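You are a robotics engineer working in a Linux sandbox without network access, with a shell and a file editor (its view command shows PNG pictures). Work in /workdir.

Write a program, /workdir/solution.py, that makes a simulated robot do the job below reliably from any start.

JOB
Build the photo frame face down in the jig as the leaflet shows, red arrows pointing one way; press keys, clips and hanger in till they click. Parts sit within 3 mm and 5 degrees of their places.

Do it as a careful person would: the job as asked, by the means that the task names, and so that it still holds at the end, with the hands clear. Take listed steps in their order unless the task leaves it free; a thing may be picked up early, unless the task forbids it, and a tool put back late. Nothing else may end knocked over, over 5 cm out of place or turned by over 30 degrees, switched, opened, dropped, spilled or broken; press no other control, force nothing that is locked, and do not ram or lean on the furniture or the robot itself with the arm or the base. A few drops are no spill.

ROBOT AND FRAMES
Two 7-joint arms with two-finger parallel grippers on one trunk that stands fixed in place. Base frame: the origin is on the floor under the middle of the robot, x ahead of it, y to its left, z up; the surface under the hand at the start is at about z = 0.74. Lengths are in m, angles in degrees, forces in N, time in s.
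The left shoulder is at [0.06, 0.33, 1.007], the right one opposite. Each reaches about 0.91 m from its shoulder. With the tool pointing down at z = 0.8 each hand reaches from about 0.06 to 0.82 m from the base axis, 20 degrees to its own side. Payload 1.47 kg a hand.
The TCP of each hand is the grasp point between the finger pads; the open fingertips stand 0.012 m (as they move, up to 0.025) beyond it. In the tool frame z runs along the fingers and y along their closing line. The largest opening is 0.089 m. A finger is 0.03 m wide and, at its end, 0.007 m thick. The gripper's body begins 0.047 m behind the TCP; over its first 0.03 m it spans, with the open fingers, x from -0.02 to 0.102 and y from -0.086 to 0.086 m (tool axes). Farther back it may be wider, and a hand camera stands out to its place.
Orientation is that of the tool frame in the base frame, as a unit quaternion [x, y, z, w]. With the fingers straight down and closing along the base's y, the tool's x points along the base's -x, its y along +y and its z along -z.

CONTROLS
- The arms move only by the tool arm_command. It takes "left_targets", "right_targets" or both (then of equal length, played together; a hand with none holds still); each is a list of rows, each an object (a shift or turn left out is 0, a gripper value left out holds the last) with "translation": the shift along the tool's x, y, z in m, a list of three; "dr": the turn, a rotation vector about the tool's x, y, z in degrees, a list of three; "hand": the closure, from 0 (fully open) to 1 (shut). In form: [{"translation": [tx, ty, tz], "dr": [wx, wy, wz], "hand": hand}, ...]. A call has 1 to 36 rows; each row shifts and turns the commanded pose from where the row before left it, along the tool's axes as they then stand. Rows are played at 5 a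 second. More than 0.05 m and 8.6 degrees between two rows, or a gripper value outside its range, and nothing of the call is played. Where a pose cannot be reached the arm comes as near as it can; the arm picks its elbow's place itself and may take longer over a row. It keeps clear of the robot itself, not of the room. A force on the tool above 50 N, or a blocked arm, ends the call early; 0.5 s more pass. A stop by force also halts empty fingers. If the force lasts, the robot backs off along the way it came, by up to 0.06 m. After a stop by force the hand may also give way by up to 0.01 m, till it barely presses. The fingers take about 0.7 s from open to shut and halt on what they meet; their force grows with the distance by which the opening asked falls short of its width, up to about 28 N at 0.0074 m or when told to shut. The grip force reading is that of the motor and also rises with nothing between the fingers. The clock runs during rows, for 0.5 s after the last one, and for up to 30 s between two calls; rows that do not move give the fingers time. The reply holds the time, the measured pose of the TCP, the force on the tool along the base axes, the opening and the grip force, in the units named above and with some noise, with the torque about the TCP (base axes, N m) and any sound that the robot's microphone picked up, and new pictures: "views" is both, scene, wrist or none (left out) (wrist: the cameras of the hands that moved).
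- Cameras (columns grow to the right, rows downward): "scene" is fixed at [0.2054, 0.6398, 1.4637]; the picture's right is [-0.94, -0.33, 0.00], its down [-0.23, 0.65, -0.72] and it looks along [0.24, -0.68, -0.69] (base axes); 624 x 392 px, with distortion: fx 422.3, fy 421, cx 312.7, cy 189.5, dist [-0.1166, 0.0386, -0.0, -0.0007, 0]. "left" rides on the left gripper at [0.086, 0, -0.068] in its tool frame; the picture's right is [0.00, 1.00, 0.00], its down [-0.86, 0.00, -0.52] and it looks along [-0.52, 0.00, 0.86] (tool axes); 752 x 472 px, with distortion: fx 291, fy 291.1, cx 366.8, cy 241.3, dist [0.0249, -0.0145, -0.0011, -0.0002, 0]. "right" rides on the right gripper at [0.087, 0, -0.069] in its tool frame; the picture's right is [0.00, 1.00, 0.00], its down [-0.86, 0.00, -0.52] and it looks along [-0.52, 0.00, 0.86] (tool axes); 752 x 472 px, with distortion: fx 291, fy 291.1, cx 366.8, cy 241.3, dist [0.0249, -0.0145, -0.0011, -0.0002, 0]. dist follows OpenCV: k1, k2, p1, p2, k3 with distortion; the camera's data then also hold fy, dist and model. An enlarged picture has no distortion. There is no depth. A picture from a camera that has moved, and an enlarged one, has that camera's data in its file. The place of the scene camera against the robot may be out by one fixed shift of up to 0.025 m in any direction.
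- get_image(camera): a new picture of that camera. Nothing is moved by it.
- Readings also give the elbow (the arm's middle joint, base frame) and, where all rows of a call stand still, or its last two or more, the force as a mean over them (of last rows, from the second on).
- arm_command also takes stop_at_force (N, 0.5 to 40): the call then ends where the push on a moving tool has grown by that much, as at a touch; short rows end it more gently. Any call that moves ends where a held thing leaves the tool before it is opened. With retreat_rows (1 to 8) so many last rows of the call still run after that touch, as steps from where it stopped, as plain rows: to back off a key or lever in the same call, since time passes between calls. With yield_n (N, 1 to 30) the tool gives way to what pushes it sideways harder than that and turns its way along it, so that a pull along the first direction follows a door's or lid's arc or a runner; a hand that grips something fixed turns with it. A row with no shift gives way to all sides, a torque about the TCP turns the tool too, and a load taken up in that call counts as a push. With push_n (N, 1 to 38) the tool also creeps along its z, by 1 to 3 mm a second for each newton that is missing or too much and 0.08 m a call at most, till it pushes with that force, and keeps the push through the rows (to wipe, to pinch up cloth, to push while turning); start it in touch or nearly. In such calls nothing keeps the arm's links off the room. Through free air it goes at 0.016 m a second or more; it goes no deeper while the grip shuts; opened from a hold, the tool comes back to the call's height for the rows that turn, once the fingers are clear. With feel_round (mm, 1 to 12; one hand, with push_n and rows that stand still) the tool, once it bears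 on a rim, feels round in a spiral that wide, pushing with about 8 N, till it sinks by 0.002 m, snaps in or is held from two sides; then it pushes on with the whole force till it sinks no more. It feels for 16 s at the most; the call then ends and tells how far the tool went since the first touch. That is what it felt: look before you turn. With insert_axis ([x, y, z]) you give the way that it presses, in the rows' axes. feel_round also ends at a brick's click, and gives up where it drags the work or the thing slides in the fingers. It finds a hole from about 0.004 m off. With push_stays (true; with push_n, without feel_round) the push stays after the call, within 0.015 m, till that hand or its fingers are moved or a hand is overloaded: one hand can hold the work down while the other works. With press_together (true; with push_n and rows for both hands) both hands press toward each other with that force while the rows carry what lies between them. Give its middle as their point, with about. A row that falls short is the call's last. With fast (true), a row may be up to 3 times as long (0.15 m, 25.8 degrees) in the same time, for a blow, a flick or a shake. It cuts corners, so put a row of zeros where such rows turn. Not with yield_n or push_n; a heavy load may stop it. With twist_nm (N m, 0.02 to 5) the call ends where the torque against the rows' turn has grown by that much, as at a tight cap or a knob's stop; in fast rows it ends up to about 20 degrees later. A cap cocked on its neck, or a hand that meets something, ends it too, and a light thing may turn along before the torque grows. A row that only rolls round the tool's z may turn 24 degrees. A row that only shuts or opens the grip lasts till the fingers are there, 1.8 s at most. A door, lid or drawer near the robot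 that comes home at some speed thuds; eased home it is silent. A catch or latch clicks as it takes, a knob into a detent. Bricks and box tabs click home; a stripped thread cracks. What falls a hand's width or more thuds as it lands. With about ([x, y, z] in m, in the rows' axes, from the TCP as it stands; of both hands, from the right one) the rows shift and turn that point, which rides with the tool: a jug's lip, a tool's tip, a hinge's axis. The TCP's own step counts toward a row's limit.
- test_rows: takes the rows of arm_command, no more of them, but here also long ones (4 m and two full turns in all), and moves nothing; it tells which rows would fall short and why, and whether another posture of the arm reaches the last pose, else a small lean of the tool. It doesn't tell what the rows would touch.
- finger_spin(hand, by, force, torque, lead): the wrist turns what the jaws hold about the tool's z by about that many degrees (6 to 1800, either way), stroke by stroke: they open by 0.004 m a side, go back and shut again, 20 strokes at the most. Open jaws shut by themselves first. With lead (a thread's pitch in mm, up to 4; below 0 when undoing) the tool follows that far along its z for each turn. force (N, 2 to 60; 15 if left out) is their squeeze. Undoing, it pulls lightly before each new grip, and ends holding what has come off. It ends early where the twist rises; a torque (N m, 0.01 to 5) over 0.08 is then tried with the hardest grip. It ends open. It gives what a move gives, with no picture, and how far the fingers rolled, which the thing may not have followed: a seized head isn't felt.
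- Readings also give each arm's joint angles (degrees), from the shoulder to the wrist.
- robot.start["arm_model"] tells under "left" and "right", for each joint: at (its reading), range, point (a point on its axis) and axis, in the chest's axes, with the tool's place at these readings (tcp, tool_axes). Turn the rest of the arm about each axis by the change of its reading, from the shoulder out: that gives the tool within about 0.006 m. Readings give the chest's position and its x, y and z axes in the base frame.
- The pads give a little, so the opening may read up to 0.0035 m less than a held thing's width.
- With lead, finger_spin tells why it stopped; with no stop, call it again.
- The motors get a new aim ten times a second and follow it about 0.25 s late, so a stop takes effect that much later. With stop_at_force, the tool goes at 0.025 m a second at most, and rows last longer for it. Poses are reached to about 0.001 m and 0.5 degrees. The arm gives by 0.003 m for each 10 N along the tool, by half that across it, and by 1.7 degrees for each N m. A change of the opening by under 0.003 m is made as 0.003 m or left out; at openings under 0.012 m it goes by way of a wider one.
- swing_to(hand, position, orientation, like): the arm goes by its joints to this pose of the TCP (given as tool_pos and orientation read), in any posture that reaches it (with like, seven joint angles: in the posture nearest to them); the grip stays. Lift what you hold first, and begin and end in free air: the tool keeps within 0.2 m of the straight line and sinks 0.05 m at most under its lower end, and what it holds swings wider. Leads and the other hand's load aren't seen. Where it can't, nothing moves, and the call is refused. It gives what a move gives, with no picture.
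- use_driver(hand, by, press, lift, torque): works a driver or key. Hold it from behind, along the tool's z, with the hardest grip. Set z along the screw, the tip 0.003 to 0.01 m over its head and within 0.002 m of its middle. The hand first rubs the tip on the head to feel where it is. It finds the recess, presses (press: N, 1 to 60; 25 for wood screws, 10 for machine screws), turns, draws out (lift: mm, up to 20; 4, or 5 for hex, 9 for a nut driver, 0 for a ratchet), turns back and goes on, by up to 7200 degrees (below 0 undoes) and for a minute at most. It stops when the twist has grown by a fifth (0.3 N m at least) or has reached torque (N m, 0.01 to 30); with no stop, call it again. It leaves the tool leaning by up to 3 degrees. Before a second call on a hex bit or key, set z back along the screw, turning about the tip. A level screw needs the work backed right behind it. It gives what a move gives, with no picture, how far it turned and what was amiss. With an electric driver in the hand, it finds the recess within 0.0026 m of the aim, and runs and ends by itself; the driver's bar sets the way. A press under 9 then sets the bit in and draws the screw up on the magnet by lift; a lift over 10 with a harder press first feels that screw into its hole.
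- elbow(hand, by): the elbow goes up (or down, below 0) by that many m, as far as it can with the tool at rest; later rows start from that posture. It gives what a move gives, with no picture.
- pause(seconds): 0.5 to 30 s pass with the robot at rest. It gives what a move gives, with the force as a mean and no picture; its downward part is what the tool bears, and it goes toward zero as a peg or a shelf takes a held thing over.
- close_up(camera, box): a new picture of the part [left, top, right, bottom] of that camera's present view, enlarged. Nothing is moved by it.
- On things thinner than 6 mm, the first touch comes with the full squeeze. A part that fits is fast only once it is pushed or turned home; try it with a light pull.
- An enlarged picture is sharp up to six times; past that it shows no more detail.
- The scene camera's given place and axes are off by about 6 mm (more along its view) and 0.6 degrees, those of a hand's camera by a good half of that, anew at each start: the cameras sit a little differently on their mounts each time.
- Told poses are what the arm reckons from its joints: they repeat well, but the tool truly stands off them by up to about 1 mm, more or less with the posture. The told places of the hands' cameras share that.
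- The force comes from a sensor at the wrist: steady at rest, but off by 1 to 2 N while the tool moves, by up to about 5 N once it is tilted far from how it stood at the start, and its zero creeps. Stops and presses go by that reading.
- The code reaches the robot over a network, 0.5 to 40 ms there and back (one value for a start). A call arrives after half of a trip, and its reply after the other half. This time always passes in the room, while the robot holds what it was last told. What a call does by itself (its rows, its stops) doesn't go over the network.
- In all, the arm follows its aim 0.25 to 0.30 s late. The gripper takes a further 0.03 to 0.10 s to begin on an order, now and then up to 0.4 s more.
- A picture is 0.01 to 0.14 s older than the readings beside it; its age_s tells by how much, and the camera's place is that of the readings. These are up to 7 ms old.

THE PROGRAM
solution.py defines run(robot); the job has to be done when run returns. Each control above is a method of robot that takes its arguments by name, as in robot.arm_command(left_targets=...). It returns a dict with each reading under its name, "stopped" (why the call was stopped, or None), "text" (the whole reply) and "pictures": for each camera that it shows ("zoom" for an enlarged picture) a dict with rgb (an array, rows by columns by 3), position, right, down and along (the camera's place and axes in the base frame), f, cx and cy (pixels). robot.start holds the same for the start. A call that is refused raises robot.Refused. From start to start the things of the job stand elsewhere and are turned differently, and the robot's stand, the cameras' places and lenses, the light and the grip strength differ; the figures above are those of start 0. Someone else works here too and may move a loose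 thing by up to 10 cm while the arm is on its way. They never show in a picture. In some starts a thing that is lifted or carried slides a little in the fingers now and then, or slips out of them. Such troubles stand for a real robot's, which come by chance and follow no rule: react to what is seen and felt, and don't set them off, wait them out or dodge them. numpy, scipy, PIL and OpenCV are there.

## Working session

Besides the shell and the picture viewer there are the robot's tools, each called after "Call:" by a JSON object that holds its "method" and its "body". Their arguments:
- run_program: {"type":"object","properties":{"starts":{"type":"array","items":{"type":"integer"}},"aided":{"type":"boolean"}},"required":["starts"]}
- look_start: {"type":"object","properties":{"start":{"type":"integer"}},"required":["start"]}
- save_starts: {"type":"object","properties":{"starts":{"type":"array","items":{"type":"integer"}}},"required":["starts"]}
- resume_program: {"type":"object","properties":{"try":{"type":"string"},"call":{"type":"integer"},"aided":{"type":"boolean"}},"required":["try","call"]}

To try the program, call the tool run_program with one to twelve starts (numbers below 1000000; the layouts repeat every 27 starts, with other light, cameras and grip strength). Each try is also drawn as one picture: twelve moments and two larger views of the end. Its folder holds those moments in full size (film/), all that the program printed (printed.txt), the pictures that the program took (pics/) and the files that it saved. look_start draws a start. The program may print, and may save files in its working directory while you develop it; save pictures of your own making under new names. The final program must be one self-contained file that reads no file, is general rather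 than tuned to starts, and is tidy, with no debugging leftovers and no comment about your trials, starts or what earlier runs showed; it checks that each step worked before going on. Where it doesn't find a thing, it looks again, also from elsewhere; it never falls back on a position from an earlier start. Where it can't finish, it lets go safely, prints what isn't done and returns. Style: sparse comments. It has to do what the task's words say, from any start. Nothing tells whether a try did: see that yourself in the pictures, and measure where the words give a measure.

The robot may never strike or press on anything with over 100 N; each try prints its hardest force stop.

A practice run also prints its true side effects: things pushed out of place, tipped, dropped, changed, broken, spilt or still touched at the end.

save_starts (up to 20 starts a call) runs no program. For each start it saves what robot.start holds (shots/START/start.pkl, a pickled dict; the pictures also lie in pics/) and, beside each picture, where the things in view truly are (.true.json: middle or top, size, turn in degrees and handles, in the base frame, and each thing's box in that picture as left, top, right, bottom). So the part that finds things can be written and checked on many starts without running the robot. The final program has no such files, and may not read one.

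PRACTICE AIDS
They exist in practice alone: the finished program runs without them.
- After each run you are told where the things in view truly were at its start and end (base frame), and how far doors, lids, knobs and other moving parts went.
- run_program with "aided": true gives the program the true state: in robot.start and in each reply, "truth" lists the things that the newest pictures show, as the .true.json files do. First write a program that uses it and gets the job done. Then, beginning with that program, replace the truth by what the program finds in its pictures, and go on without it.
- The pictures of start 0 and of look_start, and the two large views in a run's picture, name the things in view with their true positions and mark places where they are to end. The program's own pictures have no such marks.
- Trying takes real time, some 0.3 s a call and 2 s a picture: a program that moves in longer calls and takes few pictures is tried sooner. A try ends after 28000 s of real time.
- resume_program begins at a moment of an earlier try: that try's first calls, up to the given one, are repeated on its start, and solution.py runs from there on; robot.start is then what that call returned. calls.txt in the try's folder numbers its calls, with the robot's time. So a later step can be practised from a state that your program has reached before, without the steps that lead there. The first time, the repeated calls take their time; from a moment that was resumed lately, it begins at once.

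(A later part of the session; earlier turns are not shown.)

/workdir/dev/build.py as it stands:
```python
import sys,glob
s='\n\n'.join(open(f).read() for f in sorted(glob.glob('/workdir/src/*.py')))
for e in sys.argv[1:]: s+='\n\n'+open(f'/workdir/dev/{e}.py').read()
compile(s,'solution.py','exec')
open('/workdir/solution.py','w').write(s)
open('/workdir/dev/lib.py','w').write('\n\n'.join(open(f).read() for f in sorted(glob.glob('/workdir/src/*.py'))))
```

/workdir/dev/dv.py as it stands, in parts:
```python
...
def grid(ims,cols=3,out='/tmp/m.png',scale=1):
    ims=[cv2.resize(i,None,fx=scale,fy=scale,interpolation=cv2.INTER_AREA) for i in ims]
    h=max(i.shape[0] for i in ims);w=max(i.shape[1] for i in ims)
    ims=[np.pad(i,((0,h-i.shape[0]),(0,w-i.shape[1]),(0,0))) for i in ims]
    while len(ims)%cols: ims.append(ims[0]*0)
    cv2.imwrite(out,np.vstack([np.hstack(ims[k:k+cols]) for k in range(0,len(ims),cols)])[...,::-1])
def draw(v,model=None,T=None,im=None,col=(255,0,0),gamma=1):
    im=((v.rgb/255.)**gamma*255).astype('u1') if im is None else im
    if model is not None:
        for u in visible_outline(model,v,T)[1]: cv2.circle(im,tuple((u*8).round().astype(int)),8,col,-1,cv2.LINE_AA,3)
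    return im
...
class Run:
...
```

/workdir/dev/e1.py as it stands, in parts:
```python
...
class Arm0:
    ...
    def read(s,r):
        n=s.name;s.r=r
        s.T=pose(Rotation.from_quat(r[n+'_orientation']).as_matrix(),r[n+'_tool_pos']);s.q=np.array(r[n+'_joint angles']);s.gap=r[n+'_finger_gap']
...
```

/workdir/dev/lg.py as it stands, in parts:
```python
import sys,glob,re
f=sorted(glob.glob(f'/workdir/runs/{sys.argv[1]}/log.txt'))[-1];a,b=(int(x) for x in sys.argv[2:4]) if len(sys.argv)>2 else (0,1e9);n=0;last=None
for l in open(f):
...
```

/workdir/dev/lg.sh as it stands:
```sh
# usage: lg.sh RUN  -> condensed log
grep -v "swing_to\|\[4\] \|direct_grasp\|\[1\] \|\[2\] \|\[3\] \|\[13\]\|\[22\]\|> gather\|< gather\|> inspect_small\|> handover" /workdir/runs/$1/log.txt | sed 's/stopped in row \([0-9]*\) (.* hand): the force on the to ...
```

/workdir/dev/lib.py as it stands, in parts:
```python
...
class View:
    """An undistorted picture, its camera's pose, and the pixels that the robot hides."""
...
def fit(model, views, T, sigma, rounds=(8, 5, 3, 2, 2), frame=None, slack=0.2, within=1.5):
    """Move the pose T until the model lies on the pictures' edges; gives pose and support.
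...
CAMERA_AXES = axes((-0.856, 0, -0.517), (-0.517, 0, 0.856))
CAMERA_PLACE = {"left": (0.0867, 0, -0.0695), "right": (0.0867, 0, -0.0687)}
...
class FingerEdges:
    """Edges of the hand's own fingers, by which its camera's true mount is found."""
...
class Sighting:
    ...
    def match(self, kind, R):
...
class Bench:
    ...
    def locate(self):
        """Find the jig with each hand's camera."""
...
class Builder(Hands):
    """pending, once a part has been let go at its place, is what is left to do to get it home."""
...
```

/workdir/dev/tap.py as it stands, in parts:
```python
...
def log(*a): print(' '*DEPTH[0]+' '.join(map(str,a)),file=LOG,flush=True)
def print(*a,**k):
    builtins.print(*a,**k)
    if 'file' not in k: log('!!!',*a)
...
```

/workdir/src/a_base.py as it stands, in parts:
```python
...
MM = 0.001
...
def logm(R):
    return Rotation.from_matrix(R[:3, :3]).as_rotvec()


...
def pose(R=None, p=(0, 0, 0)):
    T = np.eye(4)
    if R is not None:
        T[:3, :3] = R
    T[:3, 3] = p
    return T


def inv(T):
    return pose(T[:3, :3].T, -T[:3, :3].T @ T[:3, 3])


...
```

```bash
cd /workdir && bash dev/lg.sh 038_start216 | sed -n '1,305p' | grep -v "^ # .*\[3.5\]\|^ # .*\[12\]\|^ shut\|wiggle\|fit[0-9]* marks\|< handover\|# .*\[5\]\|inspect_flat" | cut -c1-170 | sed -n '14,125p'
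```

```text
> put_rail #141 left T[0. -64. 10.]
 fit8 long rail [v40] 0.93 [0. -0.15 0.47] [-0.35 -0.3 -0.11] 
< put_rail True 0.3s
> pick #159 <long rail [10. 381. 11.] up [-0. 0.02 1. ] > <G left w30.0 1.77 z[0. 0. -1.] in[-0. 3. 38.67]>
 fit9 long rail [v41 v42] 0.99 [-0.4 -0.19 -0.04] [-0.18 -0.39 -0.04] 
> put_rail #176 left T[0. 64. 10.]
 fit17 long rail [v45] 0.96 [0.04 -0.13 0.45] [-0.43 -0.64 -0.13] 
 # 192 l [6] [545.6 -14.3 796.8] [0.7, 0.0, 0.2] 0.03 STOP11
< put_rail True 0.2s
> pick #195 <short rail [10. 237. 11.] up [-0. 0.02 1. ] > <G right w30.0 1.65 z[0. 0. -1.] in[-0. -3. 38.67]>
 fit18 short rail [v46 v47] 1.00 [1.15 -1.12 -1.99] [-0.49 -0.26 0.17] 
> put_rail #211 right T[89. 0. 10.]
 fit26 short rail [v50] 0.91 [1.04 -0.19 -2.49] [-0.55 0.12 -0.27] 
 # 229 r [6] [637. -83.2 794.1] [-2.1, 0.3, 0.1] 0.0305 STOP12
< put_rail True 0.3s
> pick #232 <short rail [13. 308. 12.] up [-0. 0.02 1. ] > <G left w30.0 1.79 z[0. 0. -1.] in[0. 3. 38.67]>
 fit27 short rail [v51 v52] 1.00 [-0.29 0.03 0.08] [-0.25 -0.28 -0.04] 
> put_rail #250 left T[-89. 0. 10.]
 fit35 short rail [v55] 0.96 [0.11 -0.12 0.1 ] [-0.33 -0.08 -0.12] 
< put_rail True 0.2s
> misplaced #267 4
 fit43 long rail [v56 v57] 0.95 [0.63 2.42 2. ] [0.67 -0.02 0.06] 
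 fit45 short rail [v56 v57] 0.93 [2.01 -1.53 2. ] [-0.17 -0.49 -0.34] 
< misplaced [long rail 1 long rail 2 short rail 3 short rail 4] 0.4s
> inspect_fallen #274 [-89. 0. 10.] long rail
< inspect_fallen None 23.9s
> pick #299 <long rail [-1. -66. 18.] up [-0. 0. 1.] > <G right w30.0 1.76 z[0. 0. -1.] in[0. -3. 38.67]>
 fit47 long rail [v66 v67] 0.97 [-0.8 0.73 -0.37] [-0.01 0.16 -0.11] 
> put_rail #319 right T[0. -64. 10.]
 fit55 long rail [v70] 0.95 [1.64 -0.04 -1.98] [-0.09 -0.34 0.09] 
!!! Looking again: the work in the jig does not look as it should.
> set_down #326 right
 # 329 r [2.5] [407.7 125.8 786.8] [0.4, 0.2, 0.4] 0.03 STOP17
> locate #332
< locate None 3.3s
> inspect_fallen #356 [-138. 211. 9.] long rail
< inspect_fallen <long rail [-136. 212. 11.] up [0. -0.05 1. ] > 5.0s
> pick #362 <long rail [-1. 65. 20.] up [-0.01 0.02 1. ] > <G right w30.0 1.73 z[0. 0. -1.] in[0. -3. 38.67]>
 fit56 long rail [v78 v79] 0.93 [1.37 -1.43 -2.11] [-0.16 -0.47 0.16] 
> put_rail #380 right T[0. -64. 10.]
 fit64 long rail [v82] 0.94 [1.66 -0.04 -1.74] [-0.1 -0.08 0.01] 
 # 397 r [6] [542.5 -149.2 795. ] [0.3, 0.6, -0.6] 0.03 STOP12
< put_rail True 0.3s
> pick #400 <long rail [-136. 212. 12.] up [0. -0.05 1. ] > <G left w30.0 1.81 z[0. 0. -1.] in[0. -3. 38.67]>
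 fit65 long rail [v83 v84] 1.00 [-0.03 -0.27 0.06] [-0.44 -0.13 0.03] 
> put_rail #417 left T[0. 64. 10.]
 fit73 long rail [v87] 0.97 [0.14 -0.1 -0.02] [-0.28 0.06 0.09] 
 # 435 l [6] [547.2 -15.3 805.9] [-0.9, 1.0, 0.2] 0.03 STOP3
 # 438 l [6] [546.6 -15.7 797.1] [0.0, 0.4, -0.8] 0.03 STOP9
< put_rail True 0.4s
> pick #498 <short rail [88. -1. 19.] up [0.01 0.11 0.99] > <G right w30.0 1.73 z[0. 0. -1.] in[0. 3. 38.67]>
 fit74 short rail [v104 v105] 0.99 [1.38 2.01 -0.95] [0.25 0.65 -0.07] 
> put_rail #515 right T[89. 0. 10.]
 fit82 short rail [v108] 0.87 [0.75 -0.13 -1.43] [-0.39 -0.35 0.05] 
 # 532 r [6] [637.3 -79.1 798.8] [0.1, 0.1, -0.1] 0.0305 STOP9
 # 535 r [6] [637.3 -78.6 796.8] [-0.1, 0.1, -0.2] 0.03 STOP8
< put_rail True 0.3s
> pick #538 <short rail [-90. -1. 19.] up [-0.01 -0. 1. ] > <G right w30.0 1.81 z[0. 0. -1.] in[0. 3. 38.67]>
 fit83 short rail [v109 v110] 1.00 [-0.06 -0.19 -0.43] [0.53 -0.27 -0.08] 
> put_rail #555 right T[-89. 0. 10.]
 fit91 short rail [v113] 0.95 [1.51 -0.12 -2.02] [-0.27 -0.28 0.11] 
< put_rail True 0.2s
> misplaced #573 4
 fit99 long rail [v114 v115] 0.91 [-0.26 -0.98 2. ] [0.44 -0.06 0.02] 
 fit101 short rail [v114 v115] 0.86 [-0.6 -1.41 2. ] [-0.29 -0.14 -0.02] 
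< misplaced [] 0.4s
> pick #579 <key [-169. 135. 8.] up [-0. 0. 1.] > <G right w9.7 1.78 z[0. 0. -1.] in[5. 0. 24.99]>
 fit103 key [v116 v117] 0.95 [-0.5 -2.74 -2.4 ] [0.19 0.16 0.14] 
> put_small #593 right T[92. -67. 24.]
 fit111 key [v120] 0.68 [-0.45 0.07 -0. ] [-0.36 1. 0.02] 
 fit113 key [v120] 0.61 [-0.99 0.08 0.03] [-0.09 0.92 -0.54] 
 pecks key right 2 [-0.1 0. 9. ] [-0.5 -1. 8.8]
 > set_down #620 right
 # 623 r [2.5] [408.2 90. 777.7] [-0.1, 0.1, 0.8] 0.0101 STOP19
 < inspect_small <key [-134. 177. 7.] up [-0. -0.01 1. ] > 1.5s
!!! Looking again: the key was the wrong way up.
> locate #637
< locate None 3.4s
> pick #660 <key [-133. 176. 7.] up [0. -0.01 -1. ] > <G left w15.8 1.27 z[0. 0.01 1. ] in[6. 0. 26.9]>
 fit116 key [v129 v130] 0.99 [0.22 -0.33 0.68] [-0.68 -0.65 -0.01] 
> hand_over #677 <G left w15.8 1.27 z[0. 0.01 1. ] in[6. 0. 26.9]> <G right w15.8 1.66 z[0. 0. -1.] in[6. 0. 25.74]> T[503. -80. 918.]
 fit117 key [v131 v132] 0.96 [-3. 0.4 -0.29] [-0.19 -0.88 -0.44] 
> put_small #698 right T[92. -67. 24.]
 fit125 key [v135] 0.88 [0.88 -0. -0.02] [-0.02 0.4 0.06] 
 pecks key right 2 [0.2 0.4 13. ] [0.8 -1.5 13.1]
 > set_down #725 right
 # 728 r [2.5] [404.8 99.3 780.8] [0.3, 0.0, 0.3] 0.016 STOP18
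 < inspect_small <key [-135. 177. 6.] up [-0. -0.01 1. ] > 2.2s
!!! Looking again: the key was the wrong way up.
> locate #744
< locate None 3.6s
> pick #769 <key [-135. 177. 6.] up [-0. 0.01 -1. ] > <G left w9.7 1.77 z[0. 0. 1.] in[5. 0. 25.57]>
 fit126 key [v144 v145] 0.92 [0.17 0.16 0.02] [-0.54 0.44 0.1 ] 
> hand_over #782 <G left w9.7 1.77 z[0. 0. 1.] in[5. 0. 25.57]> <G right w15.8 1.16 z[0. 0. -1.] in[6. 0. 26.94]> T[506. -79. 922.]
 fit134 key [v146 v147] 0.34 [-1.57 0.41 0.05] [0.02 -1.17 2. ] 
!!! Looking again: the key is not seen in the left hand.
> set_down #791 left
 # 796 l [2.5] [415.6 93.1 779.8] [-0.2, 0.5, -1.0] 0.0101 STOP18
< inspect_small <key [-136. 175. 7.] up [-0. 0. 1.] > 1.3s
> pick #809 <key [-166. 344. 7.] up [0. -0.01 1. ] > <G right w9.7 1.70 z[0. 0. -1.] in[5. 0. 24.99]>
 fit150 key [v151 v152] 0.90 [1.45 -2.54 -2.01] [-0.29 0.69 0.1 ] 
> put_small #828 right T[92. -67. 24.]
 fit165 key [v155] 0.64 [-0.22 0.07 -0. ] [-0.19 0.99 -0.08] 
 pecks key right 1 [-0.2 -0.3 9.3]
 # 844 r [8] [633.9 -151.7 802.9] [-1.4, -0.8, 9.6] 0.0101 
< put_small True 0.4s
heights right [1.] lean 0
> pick #861 <key [-23. 424. 6.] up [-0. 0.01 1. ] > <G left w9.7 1.80 z[0. 0. -1.] in[5. 0. 24.99]>
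 fit170 key [v156 v157] 0.89 [0.91 -0.47 0.83] [-1.15 -1.48 0.05] 
> put_small #878 left T[92. 67. 24.]
 fit185 key [v160] 0.78 [0.39 -0.04 0.03] [0.12 -0.57 -0.19] 
 pecks key left 1 [0. -0.6 6.1]
```

```bash
cd /workdir && head -24 runs/038_start216/log.txt | cut -c1-150; grep -A12 "> misplaced #267" runs/038_start216/log.txt | cut -c1-120; cat > dev/t2.py <<'E'
from dv import *
for f in sorted(glob.glob('/workdir/runs/03[028]_*')):
    n=f.split('/')[-1];r=Run(n);out=[]
    for a in('left','right'):
        d=[d for d in r.D if d['arm']==a][-1]
        M=inv(d['tool'])@d['C'];N=pose(CAMERA_AXES,CAMERA_PLACE[a]);E=M@inv(N)
        z=[float(l.split(']')[1].replace('[',' ').split()[-1]) for l in []]
        out.append(f"{a[0]} {((M-N)[:3,3]*1000).round(1)} {np.degrees(logm(E)).round(1)}")
    # mean in-hand rail offsets by arm
    import re
    L=open(f+'/log.txt').read().split('\n');R={'left':[],'right':[]};arm=None
    for l in L:
        if l.startswith('> put_rail'): arm=l.split()[3]
        if l.startswith('< put_rail') or l.startswith('!!!'): arm=None
        m=re.match(r' *fit\d+ (long|short) rail \[v\d+\] ([\d.]+) \[(.*?)\]',l)
        if m and arm: R[arm].append([float(x) for x in m.group(3).split()])
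    print(n[-3:],*out,'| inhand',*[np.median(R[a],0).round(1)[[0,2]] if R[a] else None for a in R])
E
cd dev; python3 t2.py
```

```text
> locate #0
 # 2 r swing_to [] [ 300.  -500.2 1019.9] [-0.3, 0.1, 0.1] 0.0888 
 # 8 l swing_to [] [ 299.6  499.7 1020. ] [0.1, 0.1, 0.0] 0.0888 
 > calibrate #11
 < calibrate True 0.1s
 # 18 r swing_to [] [ 404.3 -162.4  891.7] [0.3, 0.2, 0.2] 0.0888 
 > calibrate #24
 < calibrate True 0.1s
< locate None 3.6s
> gather #32 long rail 2 [  0. 270.   5.]
 > inspect_flat #35 [ 10. 237.  11.] [long rail short rail]
 > inspect_flat #41 [-15. 381.  11.] [long rail short rail]
< gather None 6.0s
> gather #47 short rail 2 [  0. 270.   5.]
> inspect_flat #47 [  85. -215.   26.] [glass] T[ 631. -296.  773.]
 # 49 l swing_to [] [ 299.8  499.9 1019.9] [0.4, 0.4, -0.1] 0.0888 
> gather #56 glass 1 [  85. -215.    5.]
> inspect_flat #56 [ -45. -215.   26.] [photo] T[ 499. -295.  771.]
> gather #62 photo 1 [ -45. -215.    5.]
> inspect_flat #62 [  25. -370.   27.] [back] T[ 570. -450.  771.]
> gather #68 back 1 [  25. -370.    5.]
> gather #68 key 4 [-100.  250.    5.]
 > inspect_small #72 [-206.  114.   -4.] dark
 < inspect_small <clip [-212.  110.   -4.] up [ 0.96 -0.08 -0.28] > 1.6s
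> misplaced #267 4
 fit36 marks [v56 v57] 0.72 [ 0.96  0.11 -0.6 ] [ 0.01 -0.01  0.23] 
 fit37 marks [v56 v57] 0.71 [-0.59  0.11 -0.59] [ 0.01 -0.01  0.22] 
 fit38 marks [v56 v57] 0.65 [ 0.32 -0.84 -1.15] [ 0.02 -0.03  0.1 ] 
 fit39 marks [v56 v57] 0.62 [ 0.5  -0.82 -1.11] [ 0.01 -0.03  0.08] 
 fit42 marks [v56 v57] 0.70 [ 0.09  1.31 -0.33] [-0.01 -0.02  0.23] 
 fit43 long rail [v56 v57] 0.95 [0.63 2.42 2.  ] [ 0.67 -0.02  0.06] 
 fit44 long rail [v56 v57] 0.98 [-0.31 -3.37  2.  ] [-0.39 -0.04 -0.01] 
 fit45 short rail [v56 v57] 0.93 [ 2.01 -1.53  2.  ] [-0.17 -0.49 -0.34] 
 fit46 short rail [v56 v57] 0.98 [-2.91 -0.93  1.91] [-0.62  0.67  0.13] 
< misplaced [long rail 1 long rail 2 short rail 3 short rail 4] 0.4s
> inspect_fallen #274 [-89.   0.  10.] long rail
< inspect_fallen None 23.9s
162 l [ 0.9 -5.6  1.6] [-0.1 -0.1  0.1] r [-4.4  2.3  2.5] [-0.3 -0.2 -0.1] | inhand [-0.4 -0. ] [0.4 0.3]
163 l [0.1 1.  6. ] [ 0.   0.1 -0.2] r [-2.3 -3.2  8.2] [ 0.6 -0.1 -0. ] | inhand [0.5 0.3] None
164 l [-5.  -1.5  6.9] [ 0.2  0.2 -0. ] r [ 1.1 -1.7 -1.5] [ 0.1 -0.   0.1] | inhand [-0.2  0.5] None
166 l [0.2 1.3 5.3] [-0.   0.8 -0.4] r [ 1.2 -0.4  4.7] [ 0.2 -0.1 -0.2] | inhand [-0.5  0.1] None
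168 l [-1.2  2.2  2.4] [-0.1 -0.4 -0.5] r [-1.6 -3.2  0.1] [-0.   0.  -0.1] | inhand [0.1 0. ] None
169 l [ 2.8  4.9 -3.7] [-0.1 -0.2 -0.1] r [ 0.4 -0.1  2.2] [ 0.4 -0.2  0.2] | inhand [-0.2  0.9] None
170 l [-1.6  0.2  2.3] [-0.2  0.  -0.1] r [-1.6 -0.8 -0.5] [-0.1 -0.3 -0.2] | inhand [-0.1  0.1] None
173 l [ 2.1 -0.2 -2.2] [-0.1 -0.4 -0.3] r [-2.2  4.1  1. ] [ 0.1 -0.2 -0.3] | inhand [0.1 0.2] None
178 l [0.9 0.5 2.6] [ 0.1 -0.4 -0.1] r [2.2 0.1 2.2] [0.  0.2 0.1] | inhand [-0.3  0.5] None
182 l [-0.9  1.4 -2.4] [-0.1 -0.4 -0.1] r [ 0.1 -1.5  1.3] [ 0.1  0.  -0.2] | inhand [0.4 0.4] None
185 l [ 3.2  3.6 -1.3] [-0.  -0.3 -0.3] r [-0.2  1.4  3.7] [-0.1 -0.1  0.3] | inhand [-0.2  0.4] None
188 l [-1.  -3.2  1.6] [-0.2  0.2 -0.1] r [-0.8  4.8  0.5] [-0.1 -0.  -0. ] | inhand [-0.   0.5] [0.5 0.2]
192 l [ 2.4 -2.6 -2.1] [-0.1 -0.2  0.1] r [-1.  -3.2  5. ] [-0.1  0.   0.4] | inhand [0.3 0. ] None
194 l [ 3.6 -1.1 -2.1] [-0.3  0.5 -0.1] r [-0.9  4.6  4.3] [-0.1 -0.2 -0.3] | inhand [0.4 0.2] None
198 l [-0.7  4.6  2.9] [-0.1  0.   0.3] r [-0.1  3.8  5. ] [ 0.1 -0.1  0.3] | inhand [-0.5  0.1] [0.3 0.2]
201 l [ 1.   2.2 -7.6] [-0.1 -0.1 -0.2] r [-1.7 -0.5  0.2] [ 0.1 -0.   0.2] | inhand [0.3 0.2] None
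202 l [ 1.1 -1.3 -0.5] [ 0.1 -0.  -0.1] r [ 3.7  0.4 -7.4] [-0.  -0.4 -0. ] | inhand [-0.5  0.9] None
203 l [-3.7 -4.5  3.7] [-0.  -0.2 -0.1] r [-2.6 -2.8 -0.7] [-0.  -0.4  0.1] | inhand [-0.3  0. ] None
204 l [-5.9  0.7  5.7] [-0.4 -0.5 -0.2] r [-1.4  7.7 -1.5] [ 0.  -0.3 -0.3] | inhand [0.1 0.2] None
205 l [-0.  -0.3  2. ] [ 0.   0.2 -0.6] r [ 2.   2.2 -2.3] [-0.  -0.3  0.1] | inhand [-0.   0.3] None
207 l [0.1 1.6 1. ] [ 0.1 -0.  -0.2] r [-1.2 -1.2  2.4] [ 0.1 -0.1  0.1] | inhand [-0.4  0.1] None
208 l [ 0.2  3.2 -4.4] [-0.5 -0.2  0.1] r [-3.4  0.4  6.9] [ 0.1 -0.3 -0.2] | inhand [-0.2  0.1] None
210 l [-6.2 -0.6  3.4] [-0.2 -0.3 -0.5] r [ 1.2  1.5 -1. ] [ 0.  -0.2  0.1] | inhand [-0.   0.1] None
212 l [ 3.3 -4.  -3.9] [-0.2 -0.1 -0.3] r [ 0.9 -0.6  1.1] [-0.1  0.  -0.2] | inhand [0.2 0.4] None
216 l [-1.9  1.8  2.3] [0. 0. 0.] r [ 2.7 -0.3 -8.1] [0.2 0.2 0.2] | inhand [0.1 0.3] [ 1.5 -2. ]
218 l [ 1.3  0.3 -1.6] [-0.1 -0.2 -0.1] r [ 2.8  1.3 -1.1] [ 0.2 -0.1 -0.1] | inhand [0.6 0.2] None
219 l [ 1.9 -2.1 -1.4] [ 0.1 -0.3  0.3] r [-0.9 -1.   1. ] [0.3 0.3 0.1] | inhand [0.2 0.1] None
220 l [ 6.   0.7 -0.7] [ 0.1  0.1 -0.2] r [-1.4 -1.7 -5.4] [ 0.1 -0.4  0. ] | inhand [-0.5  0.4] None
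227 l [-2.6  1.8  0.4] [-0.3 -0.3 -0.3] r [1.  1.2 1.1] [-0.1 -0.1 -0. ] | inhand [-0.1  0.3] None
230 l [ 1.1  0.4 -3.5] [ 0.2 -0.2 -0.1] r [ 0.8 -0.9  2.5] [ 0.2 -0.2 -0.3] | inhand [-0.4  0.4] None
231 l [-0.6  1.2  2.7] [-0.2  0.1  0.1] r [-1.9  2.9  3.2] [ 0.2  0.1 -0.3] | inhand [-0.2  0.3] None
235 l [-0.   2.8  0.2] [-0.1 -0.1  0.1] r [ 4.7  1.1 -4.2] [ 0.3 -0.1 -0.1] | inhand [0.2 0.6] None
236 l [ 2.  -0.9  2.3] [-0.2  0.4 -0.1] r [-0.7  1.1 -3.6] [-0.  -0.1  0. ] | inhand [0.  0.4] None
237 l [-0.2 -1.5  4.1] [-0.1 -0.1 -0.2] r [ 2.6  4.4 -1.9] [-0.1 -0.4 -0. ] | inhand [-0.2  0.1] None
238 l [ 2.7 -3.1  2.5] [-0.3  0.3 -0.2] r [-0.3 -0.1  3.6] [ 0.1 -0.3  0. ] | inhand [0.5 0.6] None
239 l [ 0.6 -1.1  4.4] [ 0.  -0.   0.3] r [1.3 0.5 1.6] [0.  0.2 0.5] | inhand [-0.3  0. ] [-0.1 -0.3]
```

```bash
cd /workdir && cat src/b_vision.py
```

```text
# ---------------------------------------------------------------- pictures and model fitting

def camera_pose(pic):
    U, _, V = np.linalg.svd(np.column_stack([pic["right"], pic["down"], pic["along"]]))
    return pose(U @ V, pic["position"])


def sample(image, uv):
    flat = np.asarray(uv, np.float32).reshape(-1, 2)
    if not len(flat):
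        return np.zeros(np.shape(uv)[:-1] + image.shape[2:], image.dtype)
    grid = np.resize(flat, (-(-len(flat) // 512), 512, 2))
    out = cv2.remap(image, grid, None, cv2.INTER_LINEAR, borderMode=cv2.BORDER_REPLICATE)
    return out.reshape((-1,) + image.shape[2:])[:len(flat)].reshape(np.shape(uv)[:-1] + image.shape[2:])


def disc(radius):
    return cv2.getStructuringElement(cv2.MORPH_ELLIPSE, (2 * int(radius) + 1,) * 2)


class View:
    """An undistorted picture, its camera's pose, and the pixels that the robot hides."""

    def __init__(self, pic, C, tool=None, gap=None):
        self.f, self.c = pic["f"], np.array([pic["cx"], pic["cy"]])
        self.rgb = np.ascontiguousarray(pic["rgb"])
        if pic.get("dist") is not None:
            K = np.array([[self.f, 0, self.c[0]], [0, pic.get("fy", self.f), self.c[1]], [0, 0, 1]])
            plain = K.copy()
            plain[1, 1] = self.f
            maps = cv2.initUndistortRectifyMap(K, np.array(pic["dist"], float), None, plain,
                                               self.rgb.shape[1::-1], cv2.CV_32FC1)
            self.rgb = cv2.remap(self.rgb, *maps, cv2.INTER_CUBIC, borderMode=cv2.BORDER_REPLICATE)
        self.C, self.tool, self.gap = C, tool, gap
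        self.hidden = np.ones(self.rgb.shape[:2], np.uint8)
        self.hidden[5:-5, 5:-5] = 0
        self.blockers = None
        self._smooth = None

    @property
    def eye(self):
        return self.C[:3, 3]

    @property
    def smooth(self):
        if self._smooth is None:
            self._smooth = cv2.GaussianBlur(self.rgb.astype(np.float32), (0, 0), 0.9)
        return self._smooth

    def local(self, P):
        return (np.asarray(P, float) - self.eye) @ self.C[:3, :3]

    def project(self, P):
        d = self.local(P)
        return d[..., :2] / np.maximum(d[..., 2:], 0.005) * self.f + self.c

    def ray(self, uv):
        d = (np.asarray(uv, float) - self.c) / self.f
        return unit(np.concatenate([d, np.ones_like(d[..., :1])], -1) @ self.C[:3, :3].T)

    def on_level(self, uv, z):
        d = self.ray(uv)
        return self.eye + d * (z - self.eye[2]) / np.minimum(d[..., 2:], -1e-3)

    def pixels_per_mm(self, P):
        return self.f * MM / max(self.local(P)[2], 0.02)

    def shows(self, uv):
        return sample(self.hidden, np.round(np.clip(uv, -10, 2000))) == 0

    def mask(self, pieces):
        out = np.zeros(self.rgb.shape[:2], np.uint8)
        for P in pieces:
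            if self.local(P)[:, 2].max() > 0.01:
                hull = cv2.convexHull(np.clip(self.project(P), -2e4, 2e4).astype(np.float32))
                cv2.fillConvexPoly(out, np.round(hull * 8).astype(np.int32), 1, shift=3)
        return out

    def hide(self, pieces, grow=3):
        self.hidden |= cv2.dilate(self.mask(pieces), disc(grow))
        return self


def along_segments(view, T, A, B, spacing):
    """Points on the model's segments A-B, with the picture's normals to their right."""
    a, b = view.project(apply(T, A)), view.project(apply(T, B))
    length = np.minimum(norm(b - a), 3000) + 1e-9
    ends = np.cumsum(length)
    at = np.arange(spacing / 2, ends[-1], spacing) if len(ends) else np.zeros(0)
    k = np.searchsorted(ends, at)
    s = (1 - (ends[k] - at) / length[k])[:, None]
    d = unit(b - a)[k]
    return A[k] + s * (B[k] - A[k]), np.column_stack([d[:, 1], -d[:, 0]])


class Wire:
    """Straight edges that show as a change of colour."""

    def __init__(self, segments, shade=None):
        self.segments, self.shade = np.asarray(segments, float), shade

    def outline(self, view, T, spacing=5):
        return along_segments(view, T, self.segments[:, 0], self.segments[:, 1], spacing)


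class Solid:
    """A union of convex pieces, known by its silhouette."""

    def __init__(self, pieces, shade=None):
        hulls = [ConvexHull(P) for P in pieces]
        self.pieces = [h.points[h.vertices] for h in hulls]
        self.planes = [np.unique(h.equations.round(7), axis=0) for h in hulls]
        self.points = np.vstack(self.pieces)
        self.shade = shade

    def placed(self, T):
        return [apply(T, P) for P in self.pieces]

    def outline(self, view, T, spacing=5):
        rims = []
        for P in self.pieces:
            uv = view.project(apply(T, P))
            k = cv2.convexHull(uv.astype(np.float32), returnPoints=False)[:, 0]
            rims.append((P[k], uv[k]))
        X, n = along_segments(view, T, np.vstack([P for P, _ in rims]),
                              np.vstack([np.roll(P, -1, 0) for P, _ in rims]), spacing)
        beyond = view.project(apply(T, X)) + 1.5 * n
        free = np.ones(len(X), bool)
        for _, uv in rims:
            d = np.roll(uv, -1, 0) - uv
            normals = np.column_stack([d[:, 1], -d[:, 0]])
            free &= (beyond @ normals.T - np.sum(uv * normals, 1)).max(1) > 0
        return X[free], n[free]


def ring(points):
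    points = np.asarray(points, float)
    return np.stack([points, np.roll(points, -1, 0)], 1)


def prism(outline, low, high):
    """All in mm."""
    return np.array([[x, y, z] for x, y in outline for z in (low, high)]) * MM


def block(x, y, z):
    return prism(itertools.product(x, y), *z)


def ramp(v, low, high):
    return np.clip((v - low) / (high - low), 0, 1)


def brassiness(rgb):
    r, g, b = np.moveaxis(np.asarray(rgb, np.float32) + 4, -1, 0)
    return ramp((g - b) / g, 0.35, 0.55) * ramp(g / r, 0.69, 0.76) * ramp(r / g, 0.93, 1.03)


def find_edges(view, uv, n, reach, shade):
    """Offset along each normal of the likeliest edge, and how distinct it is (0 to 1)."""
    steps = np.arange(-int(np.ceil(reach)) - 3, int(np.ceil(reach)) + 4)
    line = uv[:, None] + steps[None, :, None] * n[:, None]
    side = np.column_stack([-n[:, 1], n[:, 0]])[:, None]
    lanes = range(-9, 10, 3) if shade == "clear" else (-1.5, 0, 1.5)
    colour = np.mean([sample(view.smooth, line + k * side) for k in lanes], 0)
    slope = norm(colour[:, 2:] - colour[:, :-2])
    inner, outer = colour[:, :-6], colour[:, 6:]
    before, mid, after = slope[:, 1:-3], slope[:, 2:-2], slope[:, 3:-1]
    contrast = (mid - 2.5) / (norm(colour[:, 3:-3]) + 40)
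    if shade == "clear":
        contrast = 2.5 * (mid - 1.5) / (norm(colour[:, 3:-3]) + 40)
    elif shade == "dark":
        contrast = contrast * (0.25 + 0.75 * ramp(outer.max(2) / (inner.max(2) + 1), 0.85, 1.05))
        contrast = contrast * (1 - 0.8 * ramp(np.ptp(inner, axis=2), 22, 50))
    elif shade == "brass":
        contrast = contrast * (1 - 0.7 * brassiness(outer)) * (0.4 + 0.6 * brassiness(inner))
    strength = np.clip(contrast, 0, None) / (np.abs(contrast) + 0.04) * ((mid >= before) & (mid >= after))
    k = np.argmax(strength * (1 - 0.35 * (steps[3:-3] / (reach + 1)) ** 2), 1)
    i = np.arange(len(k))
    bend = np.minimum(before[i, k] - 2 * mid[i, k] + after[i, k], -1e-6)
    return steps[3:-3][k] + np.clip((before[i, k] - after[i, k]) / (2 * bend), -0.5, 0.5), strength[i, k]


def visible_outline(model, view, T, spacing=5):
    X, n = model.outline(view, T, spacing)
    P = apply(T, X)
    uv = view.project(P)
    seen = ((uv > 4) & (uv < np.array(view.rgb.shape[1::-1]) - 5)).all(1)
    if view.blockers is not None and seen.any():
        seen[seen] = ~view.blockers.hide(view.eye, P[seen])
    return P[seen], uv[seen], n[seen]


def support(model, views, T, within=1.5):
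    """Share of the model's outline that lies on edges of the pictures."""
    hits = []
    for view, pose_in_view in zip(views, T if isinstance(T, list) else [T] * len(views)):
        _, uv, n = visible_outline(model, view, pose_in_view)
        if len(uv):
            offset, strength = find_edges(view, uv, n, within + 1, model.shade)
            hits.append(ramp(strength, 0.1, 0.45) * (1 - ramp(np.abs(offset), within, within + 1.5)))
    return sum(h.sum() for h in hits) / max(sum(len(h) for h in hits), 20)


def solve_within(A, b, low, high):
    """Solve the normal equations, holding at its bound each unknown that would pass it."""
    x, free = np.zeros(len(b)), np.ones(len(b), bool)
    while True:
        x[free] = np.linalg.solve(A[free][:, free], b[free] - A[free][:, ~free] @ x[~free])
        within = np.clip(x, low, high)
        worst = np.argmax(np.abs(x - within) / (high - low))
        if x[worst] == within[worst]:
            return x
        x[worst], free[worst] = within[worst], False


def reaches(view, P, *millimetres):
    return [max(2, r * view.pixels_per_mm(P)) for r in millimetres]


def best_of(fits):
    return max(fits, key=lambda found: found[1])


def fit(model, views, T, sigma, rounds=(8, 5, 3, 2, 2), frame=None, slack=0.2, within=1.5):
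    """Move the pose T until the model lies on the pictures' edges; gives pose and support.

    sigma tells how far T may be off (twice that at most): mm along, then degrees about the axes of frame.
    rounds tells how far (pixels) edges are sought in each round.
    slack is how far (mm) each picture's camera may be off against the others.
    """
    start, T = T, T.copy()
    F = np.eye(3) if frame is None else frame[:3, :3]
    loose = slack if len(views) > 1 else 1e-4
    sigma = np.r_[np.array(sigma[:3]) * MM, np.radians(sigma[3:]), [loose * MM] * (2 * len(views))]
    prior, limit = sigma ** -2, np.r_[2 * sigma[:6], 8 * sigma[6:]]
    shifts = np.zeros((len(views), 2))
    for reach in rounds:
        off = np.r_[(T[:3, 3] - start[:3, 3]) @ F, logm(T[:3, :3] @ start[:3, :3].T) @ F, shifts.ravel()]
        rows, offsets, weights = [], [], []
        for k, view in enumerate(views):
            P, uv, n = visible_outline(model, view, shifted(T, view.C[:3, :2] @ shifts[k]))
            if not len(P):
                continue
            offset, strength = find_edges(view, uv, n, reach, model.shade)
            d = view.local(P)
            g = np.column_stack([n, -np.sum(n * d[:, :2], 1) / d[:, 2]]) * view.f / d[:, 2:]
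            J = np.zeros((len(P), len(prior)))
            J[:, 6 + 2 * k:8 + 2 * k] = g[:, :2]
            g = g @ view.C[:3, :3].T
            J[:, :3], J[:, 3:6] = g @ F, np.cross(P - T[:3, 3], g) @ F
            rows.append(J)
            offsets.append(offset)
            weights.append(strength ** 2)
        if not rows:
            return start, 0.0
        J, r, strength = np.vstack(rows), np.concatenate(offsets), np.concatenate(weights)
        x = np.zeros(len(prior))
        for scale in (reach, reach / 2, reach / 3, reach / 4):
            w = strength / (1 + ((r - J @ x) / max(scale, 0.7)) ** 2) ** 1.5 / max(1, reach / 3)
            x = solve_within((J.T * w) @ J + np.diag(prior), J.T @ (w * r) - prior * off, -limit - off, limit - off)
        T = pose(expm(F @ x[3:6]) @ T[:3, :3], T[:3, 3] + F @ x[:3])
        shifts += x[6:].reshape(-1, 2)
    return T, support(model, views, [shifted(T, v.C[:3, :2] @ s) for v, s in zip(views, shifts)], within)
```

```bash
cd /workdir && cat > dev/e19.py <<'E'
def _run(robot):
    b=Builder(robot);b.locate()
    for a in b.arms: print(a.name,(a.true_mount-a.mount)[:3,3]*1000)
E
python3 dev/build.py tap e19
```

```text
(no output)
```

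Call:
{"method": "resume_program", "body": {"try": "038_start216", "call": 1}}

```text
start 216: the program ran to its end; ended at 56 s after 34 calls; force stops 0; side effects: none; picture: runs/039_start216/film.png
truly, at the start (base frame, m): short frame rail middle [0.555, 0.155, 0.759], turned 0.0 degrees; long frame rail middle [0.555, 0.083, 0.759], turned 0.0 degrees; short frame rail middle [0.555, 0.227, 0.759], turned 0.0 degrees; long frame rail middle [0.555, 0.299, 0.759], turned 0.0 degrees; small glass pane middle [0.63, -0.297, 0.775], turned 0.0 degrees; mounted photo middle [0.5, -0.297, 0.775], turned 0.0 degrees; photo back middle [0.57, -0.452, 0.776], turned -90.0 degrees; bow tie key middle [0.511, 0.342, 0.755], turned -149.0 degrees; back clip middle [0.334, 0.028, 0.745], turned 136.0 degrees; bow tie key middle [0.377, 0.052, 0.755], turned 134.0 degrees; back clip middle [0.334, -0.396, 0.745], turned -170.0 degrees; bow tie key middle [0.379, 0.261, 0.755], turned -180.0 degrees; back clip middle [0.426, -0.48, 0.754], turned 168.0 degrees; bow tie key middle [0.407, 0.323, 0.755], turned -90.0 degrees; back clip middle [0.485, -0.458, 0.754], turned -148.0 degrees; toothed brass hanger middle [0.663, -0.413, 0.754], turned 42.0 degrees
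truly, at the end (base frame, m): short frame rail middle [0.555, 0.155, 0.759], turned 0.0 degrees; long frame rail middle [0.555, 0.083, 0.759], turned 0.0 degrees; short frame rail middle [0.555, 0.227, 0.759], turned 0.0 degrees; long frame rail middle [0.555, 0.299, 0.759], turned 0.0 degrees; small glass pane middle [0.63, -0.297, 0.775], turned 0.0 degrees; mounted photo middle [0.5, -0.297, 0.775], turned 0.0 degrees; photo back middle [0.57, -0.452, 0.776], turned -90.0 degrees; back clip middle [0.334, 0.028, 0.745], turned 136.0 degrees; bow tie key middle [0.377, 0.052, 0.755], turned 134.0 degrees; back clip middle [0.334, -0.396, 0.745], turned -170.0 degrees; back clip middle [0.426, -0.48, 0.754], turned 168.0 degrees; back clip middle [0.485, -0.458, 0.754], turned -148.0 degrees; toothed brass hanger middle [0.663, -0.413, 0.754], turned 42.0 degrees; joining jig middle [0.545, -0.082, 0.76], turned -90.0 degrees; photo frame job board middle [0.53, -0.082, 0.757], turned -90.0 degrees; leaflet middle [0.828, -0.082, 0.873], turned -88.0 degrees
left [-1.9   1.78  2.32]
right [ 2.71 -0.28 -8.09]
calls 34 pics 11 t 56 cpu 5 real 38
```

```bash
cd /workdir && cat > dev/t2.py <<'E'
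from dv import *
r=Run('039_start216')
print([(i,d['arm'],d['call'],round(d['gap'],4)) for i,d in enumerate(r.D)],len(r.files))
def calib_views(r,arm):
    ii=[i for i,d in enumerate(r.D) if d['arm']==arm and d['pic']['f']>600][:2]
    N=pose(CAMERA_AXES,CAMERA_PLACE[arm]);vs=[]
    for i in ii:
        d=r.D[i];vs.append(View(dict(d['pic'],rgb=cv2.imread(r.files[d['index']])[...,::-1]),N,d['tool'],d['gap']))
    return vs,N
ims=[]
for arm in ('right','left'):
    vs,N=calib_views(r,arm);edges=FingerEdges();res=[]
    for shift in sorted(itertools.product((0, -3, 3, -6, 6), repeat=3), key=norm):
        T,_=fit(edges,vs,pose(None,np.array(shift)*MM),(5,5,5,.2,.2,.2),(30,20,12),slack=1e-3)
        T,s=fit(edges,vs,T,(2,2,2,.4,.4,.4),(8,4,2,2),slack=1e-3,within=1)
        res.append((round(s,2),tuple(((inv(T)@N-N)[:3,3]*1000).round(0)),T))
    import collections
    print(arm,res[0][:2],sorted(collections.Counter((s,tuple(map(float,p))) for s,p,_ in res).items(),reverse=True)[:6])
    T=next(T for s,_,T in res if s>.85) if max(x[0] for x in res)>.85 else max(res,key=lambda x:x[0])[2]
    ims+=[draw(v,edges,T,gamma=.6) for v in vs]
grid(ims,2)
E
cd dev; python3 t2.py
```

```text
[(0, 'left', 8, 0.0888), (1, 'right', 14, 0.0888), (2, 'right', 15, 0.0888), (3, 'right', 18, 0.0888), (4, 'right', 23, 0.0888), (5, 'left', 27, 0.0888), (6, 'left', 28, 0.0888), (7, 'left', 31, 0.0888), (8, 'left', 34, 0.0888)] 11
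right (np.float64(1.0), (np.float64(3.0), np.float64(-0.0), np.float64(-8.0))) [((np.float64(1.0), (3.0, -0.0, -8.0)), 35), ((np.float64(0.69), (3.0, -1.0, -7.0)), 1), ((np.float64(0.64), (3.0, -1.0, -6.0)), 1), ((np.float64(0.5), (3.0, -1.0, -6.0)), 6), ((np.float64(0.5), (3.0, -1.0, -7.0)), 2), ((np.float64(0.48), (8.0, -3.0, -12.0)), 1)]
left (np.float64(1.0), (np.float64(-2.0), np.float64(2.0), np.float64(2.0))) [((np.float64(1.0), (-2.0, 2.0, 2.0)), 37), ((np.float64(0.89), (-2.0, 2.0, 2.0)), 1), ((np.float64(0.87), (-2.0, 2.0, 2.0)), 1), ((np.float64(0.6), (5.0, 3.0, 2.0)), 5), ((np.float64(0.5), (3.0, 4.0, -0.0)), 1), ((np.float64(0.5), (3.0, 0.0, -1.0)), 3)]
```

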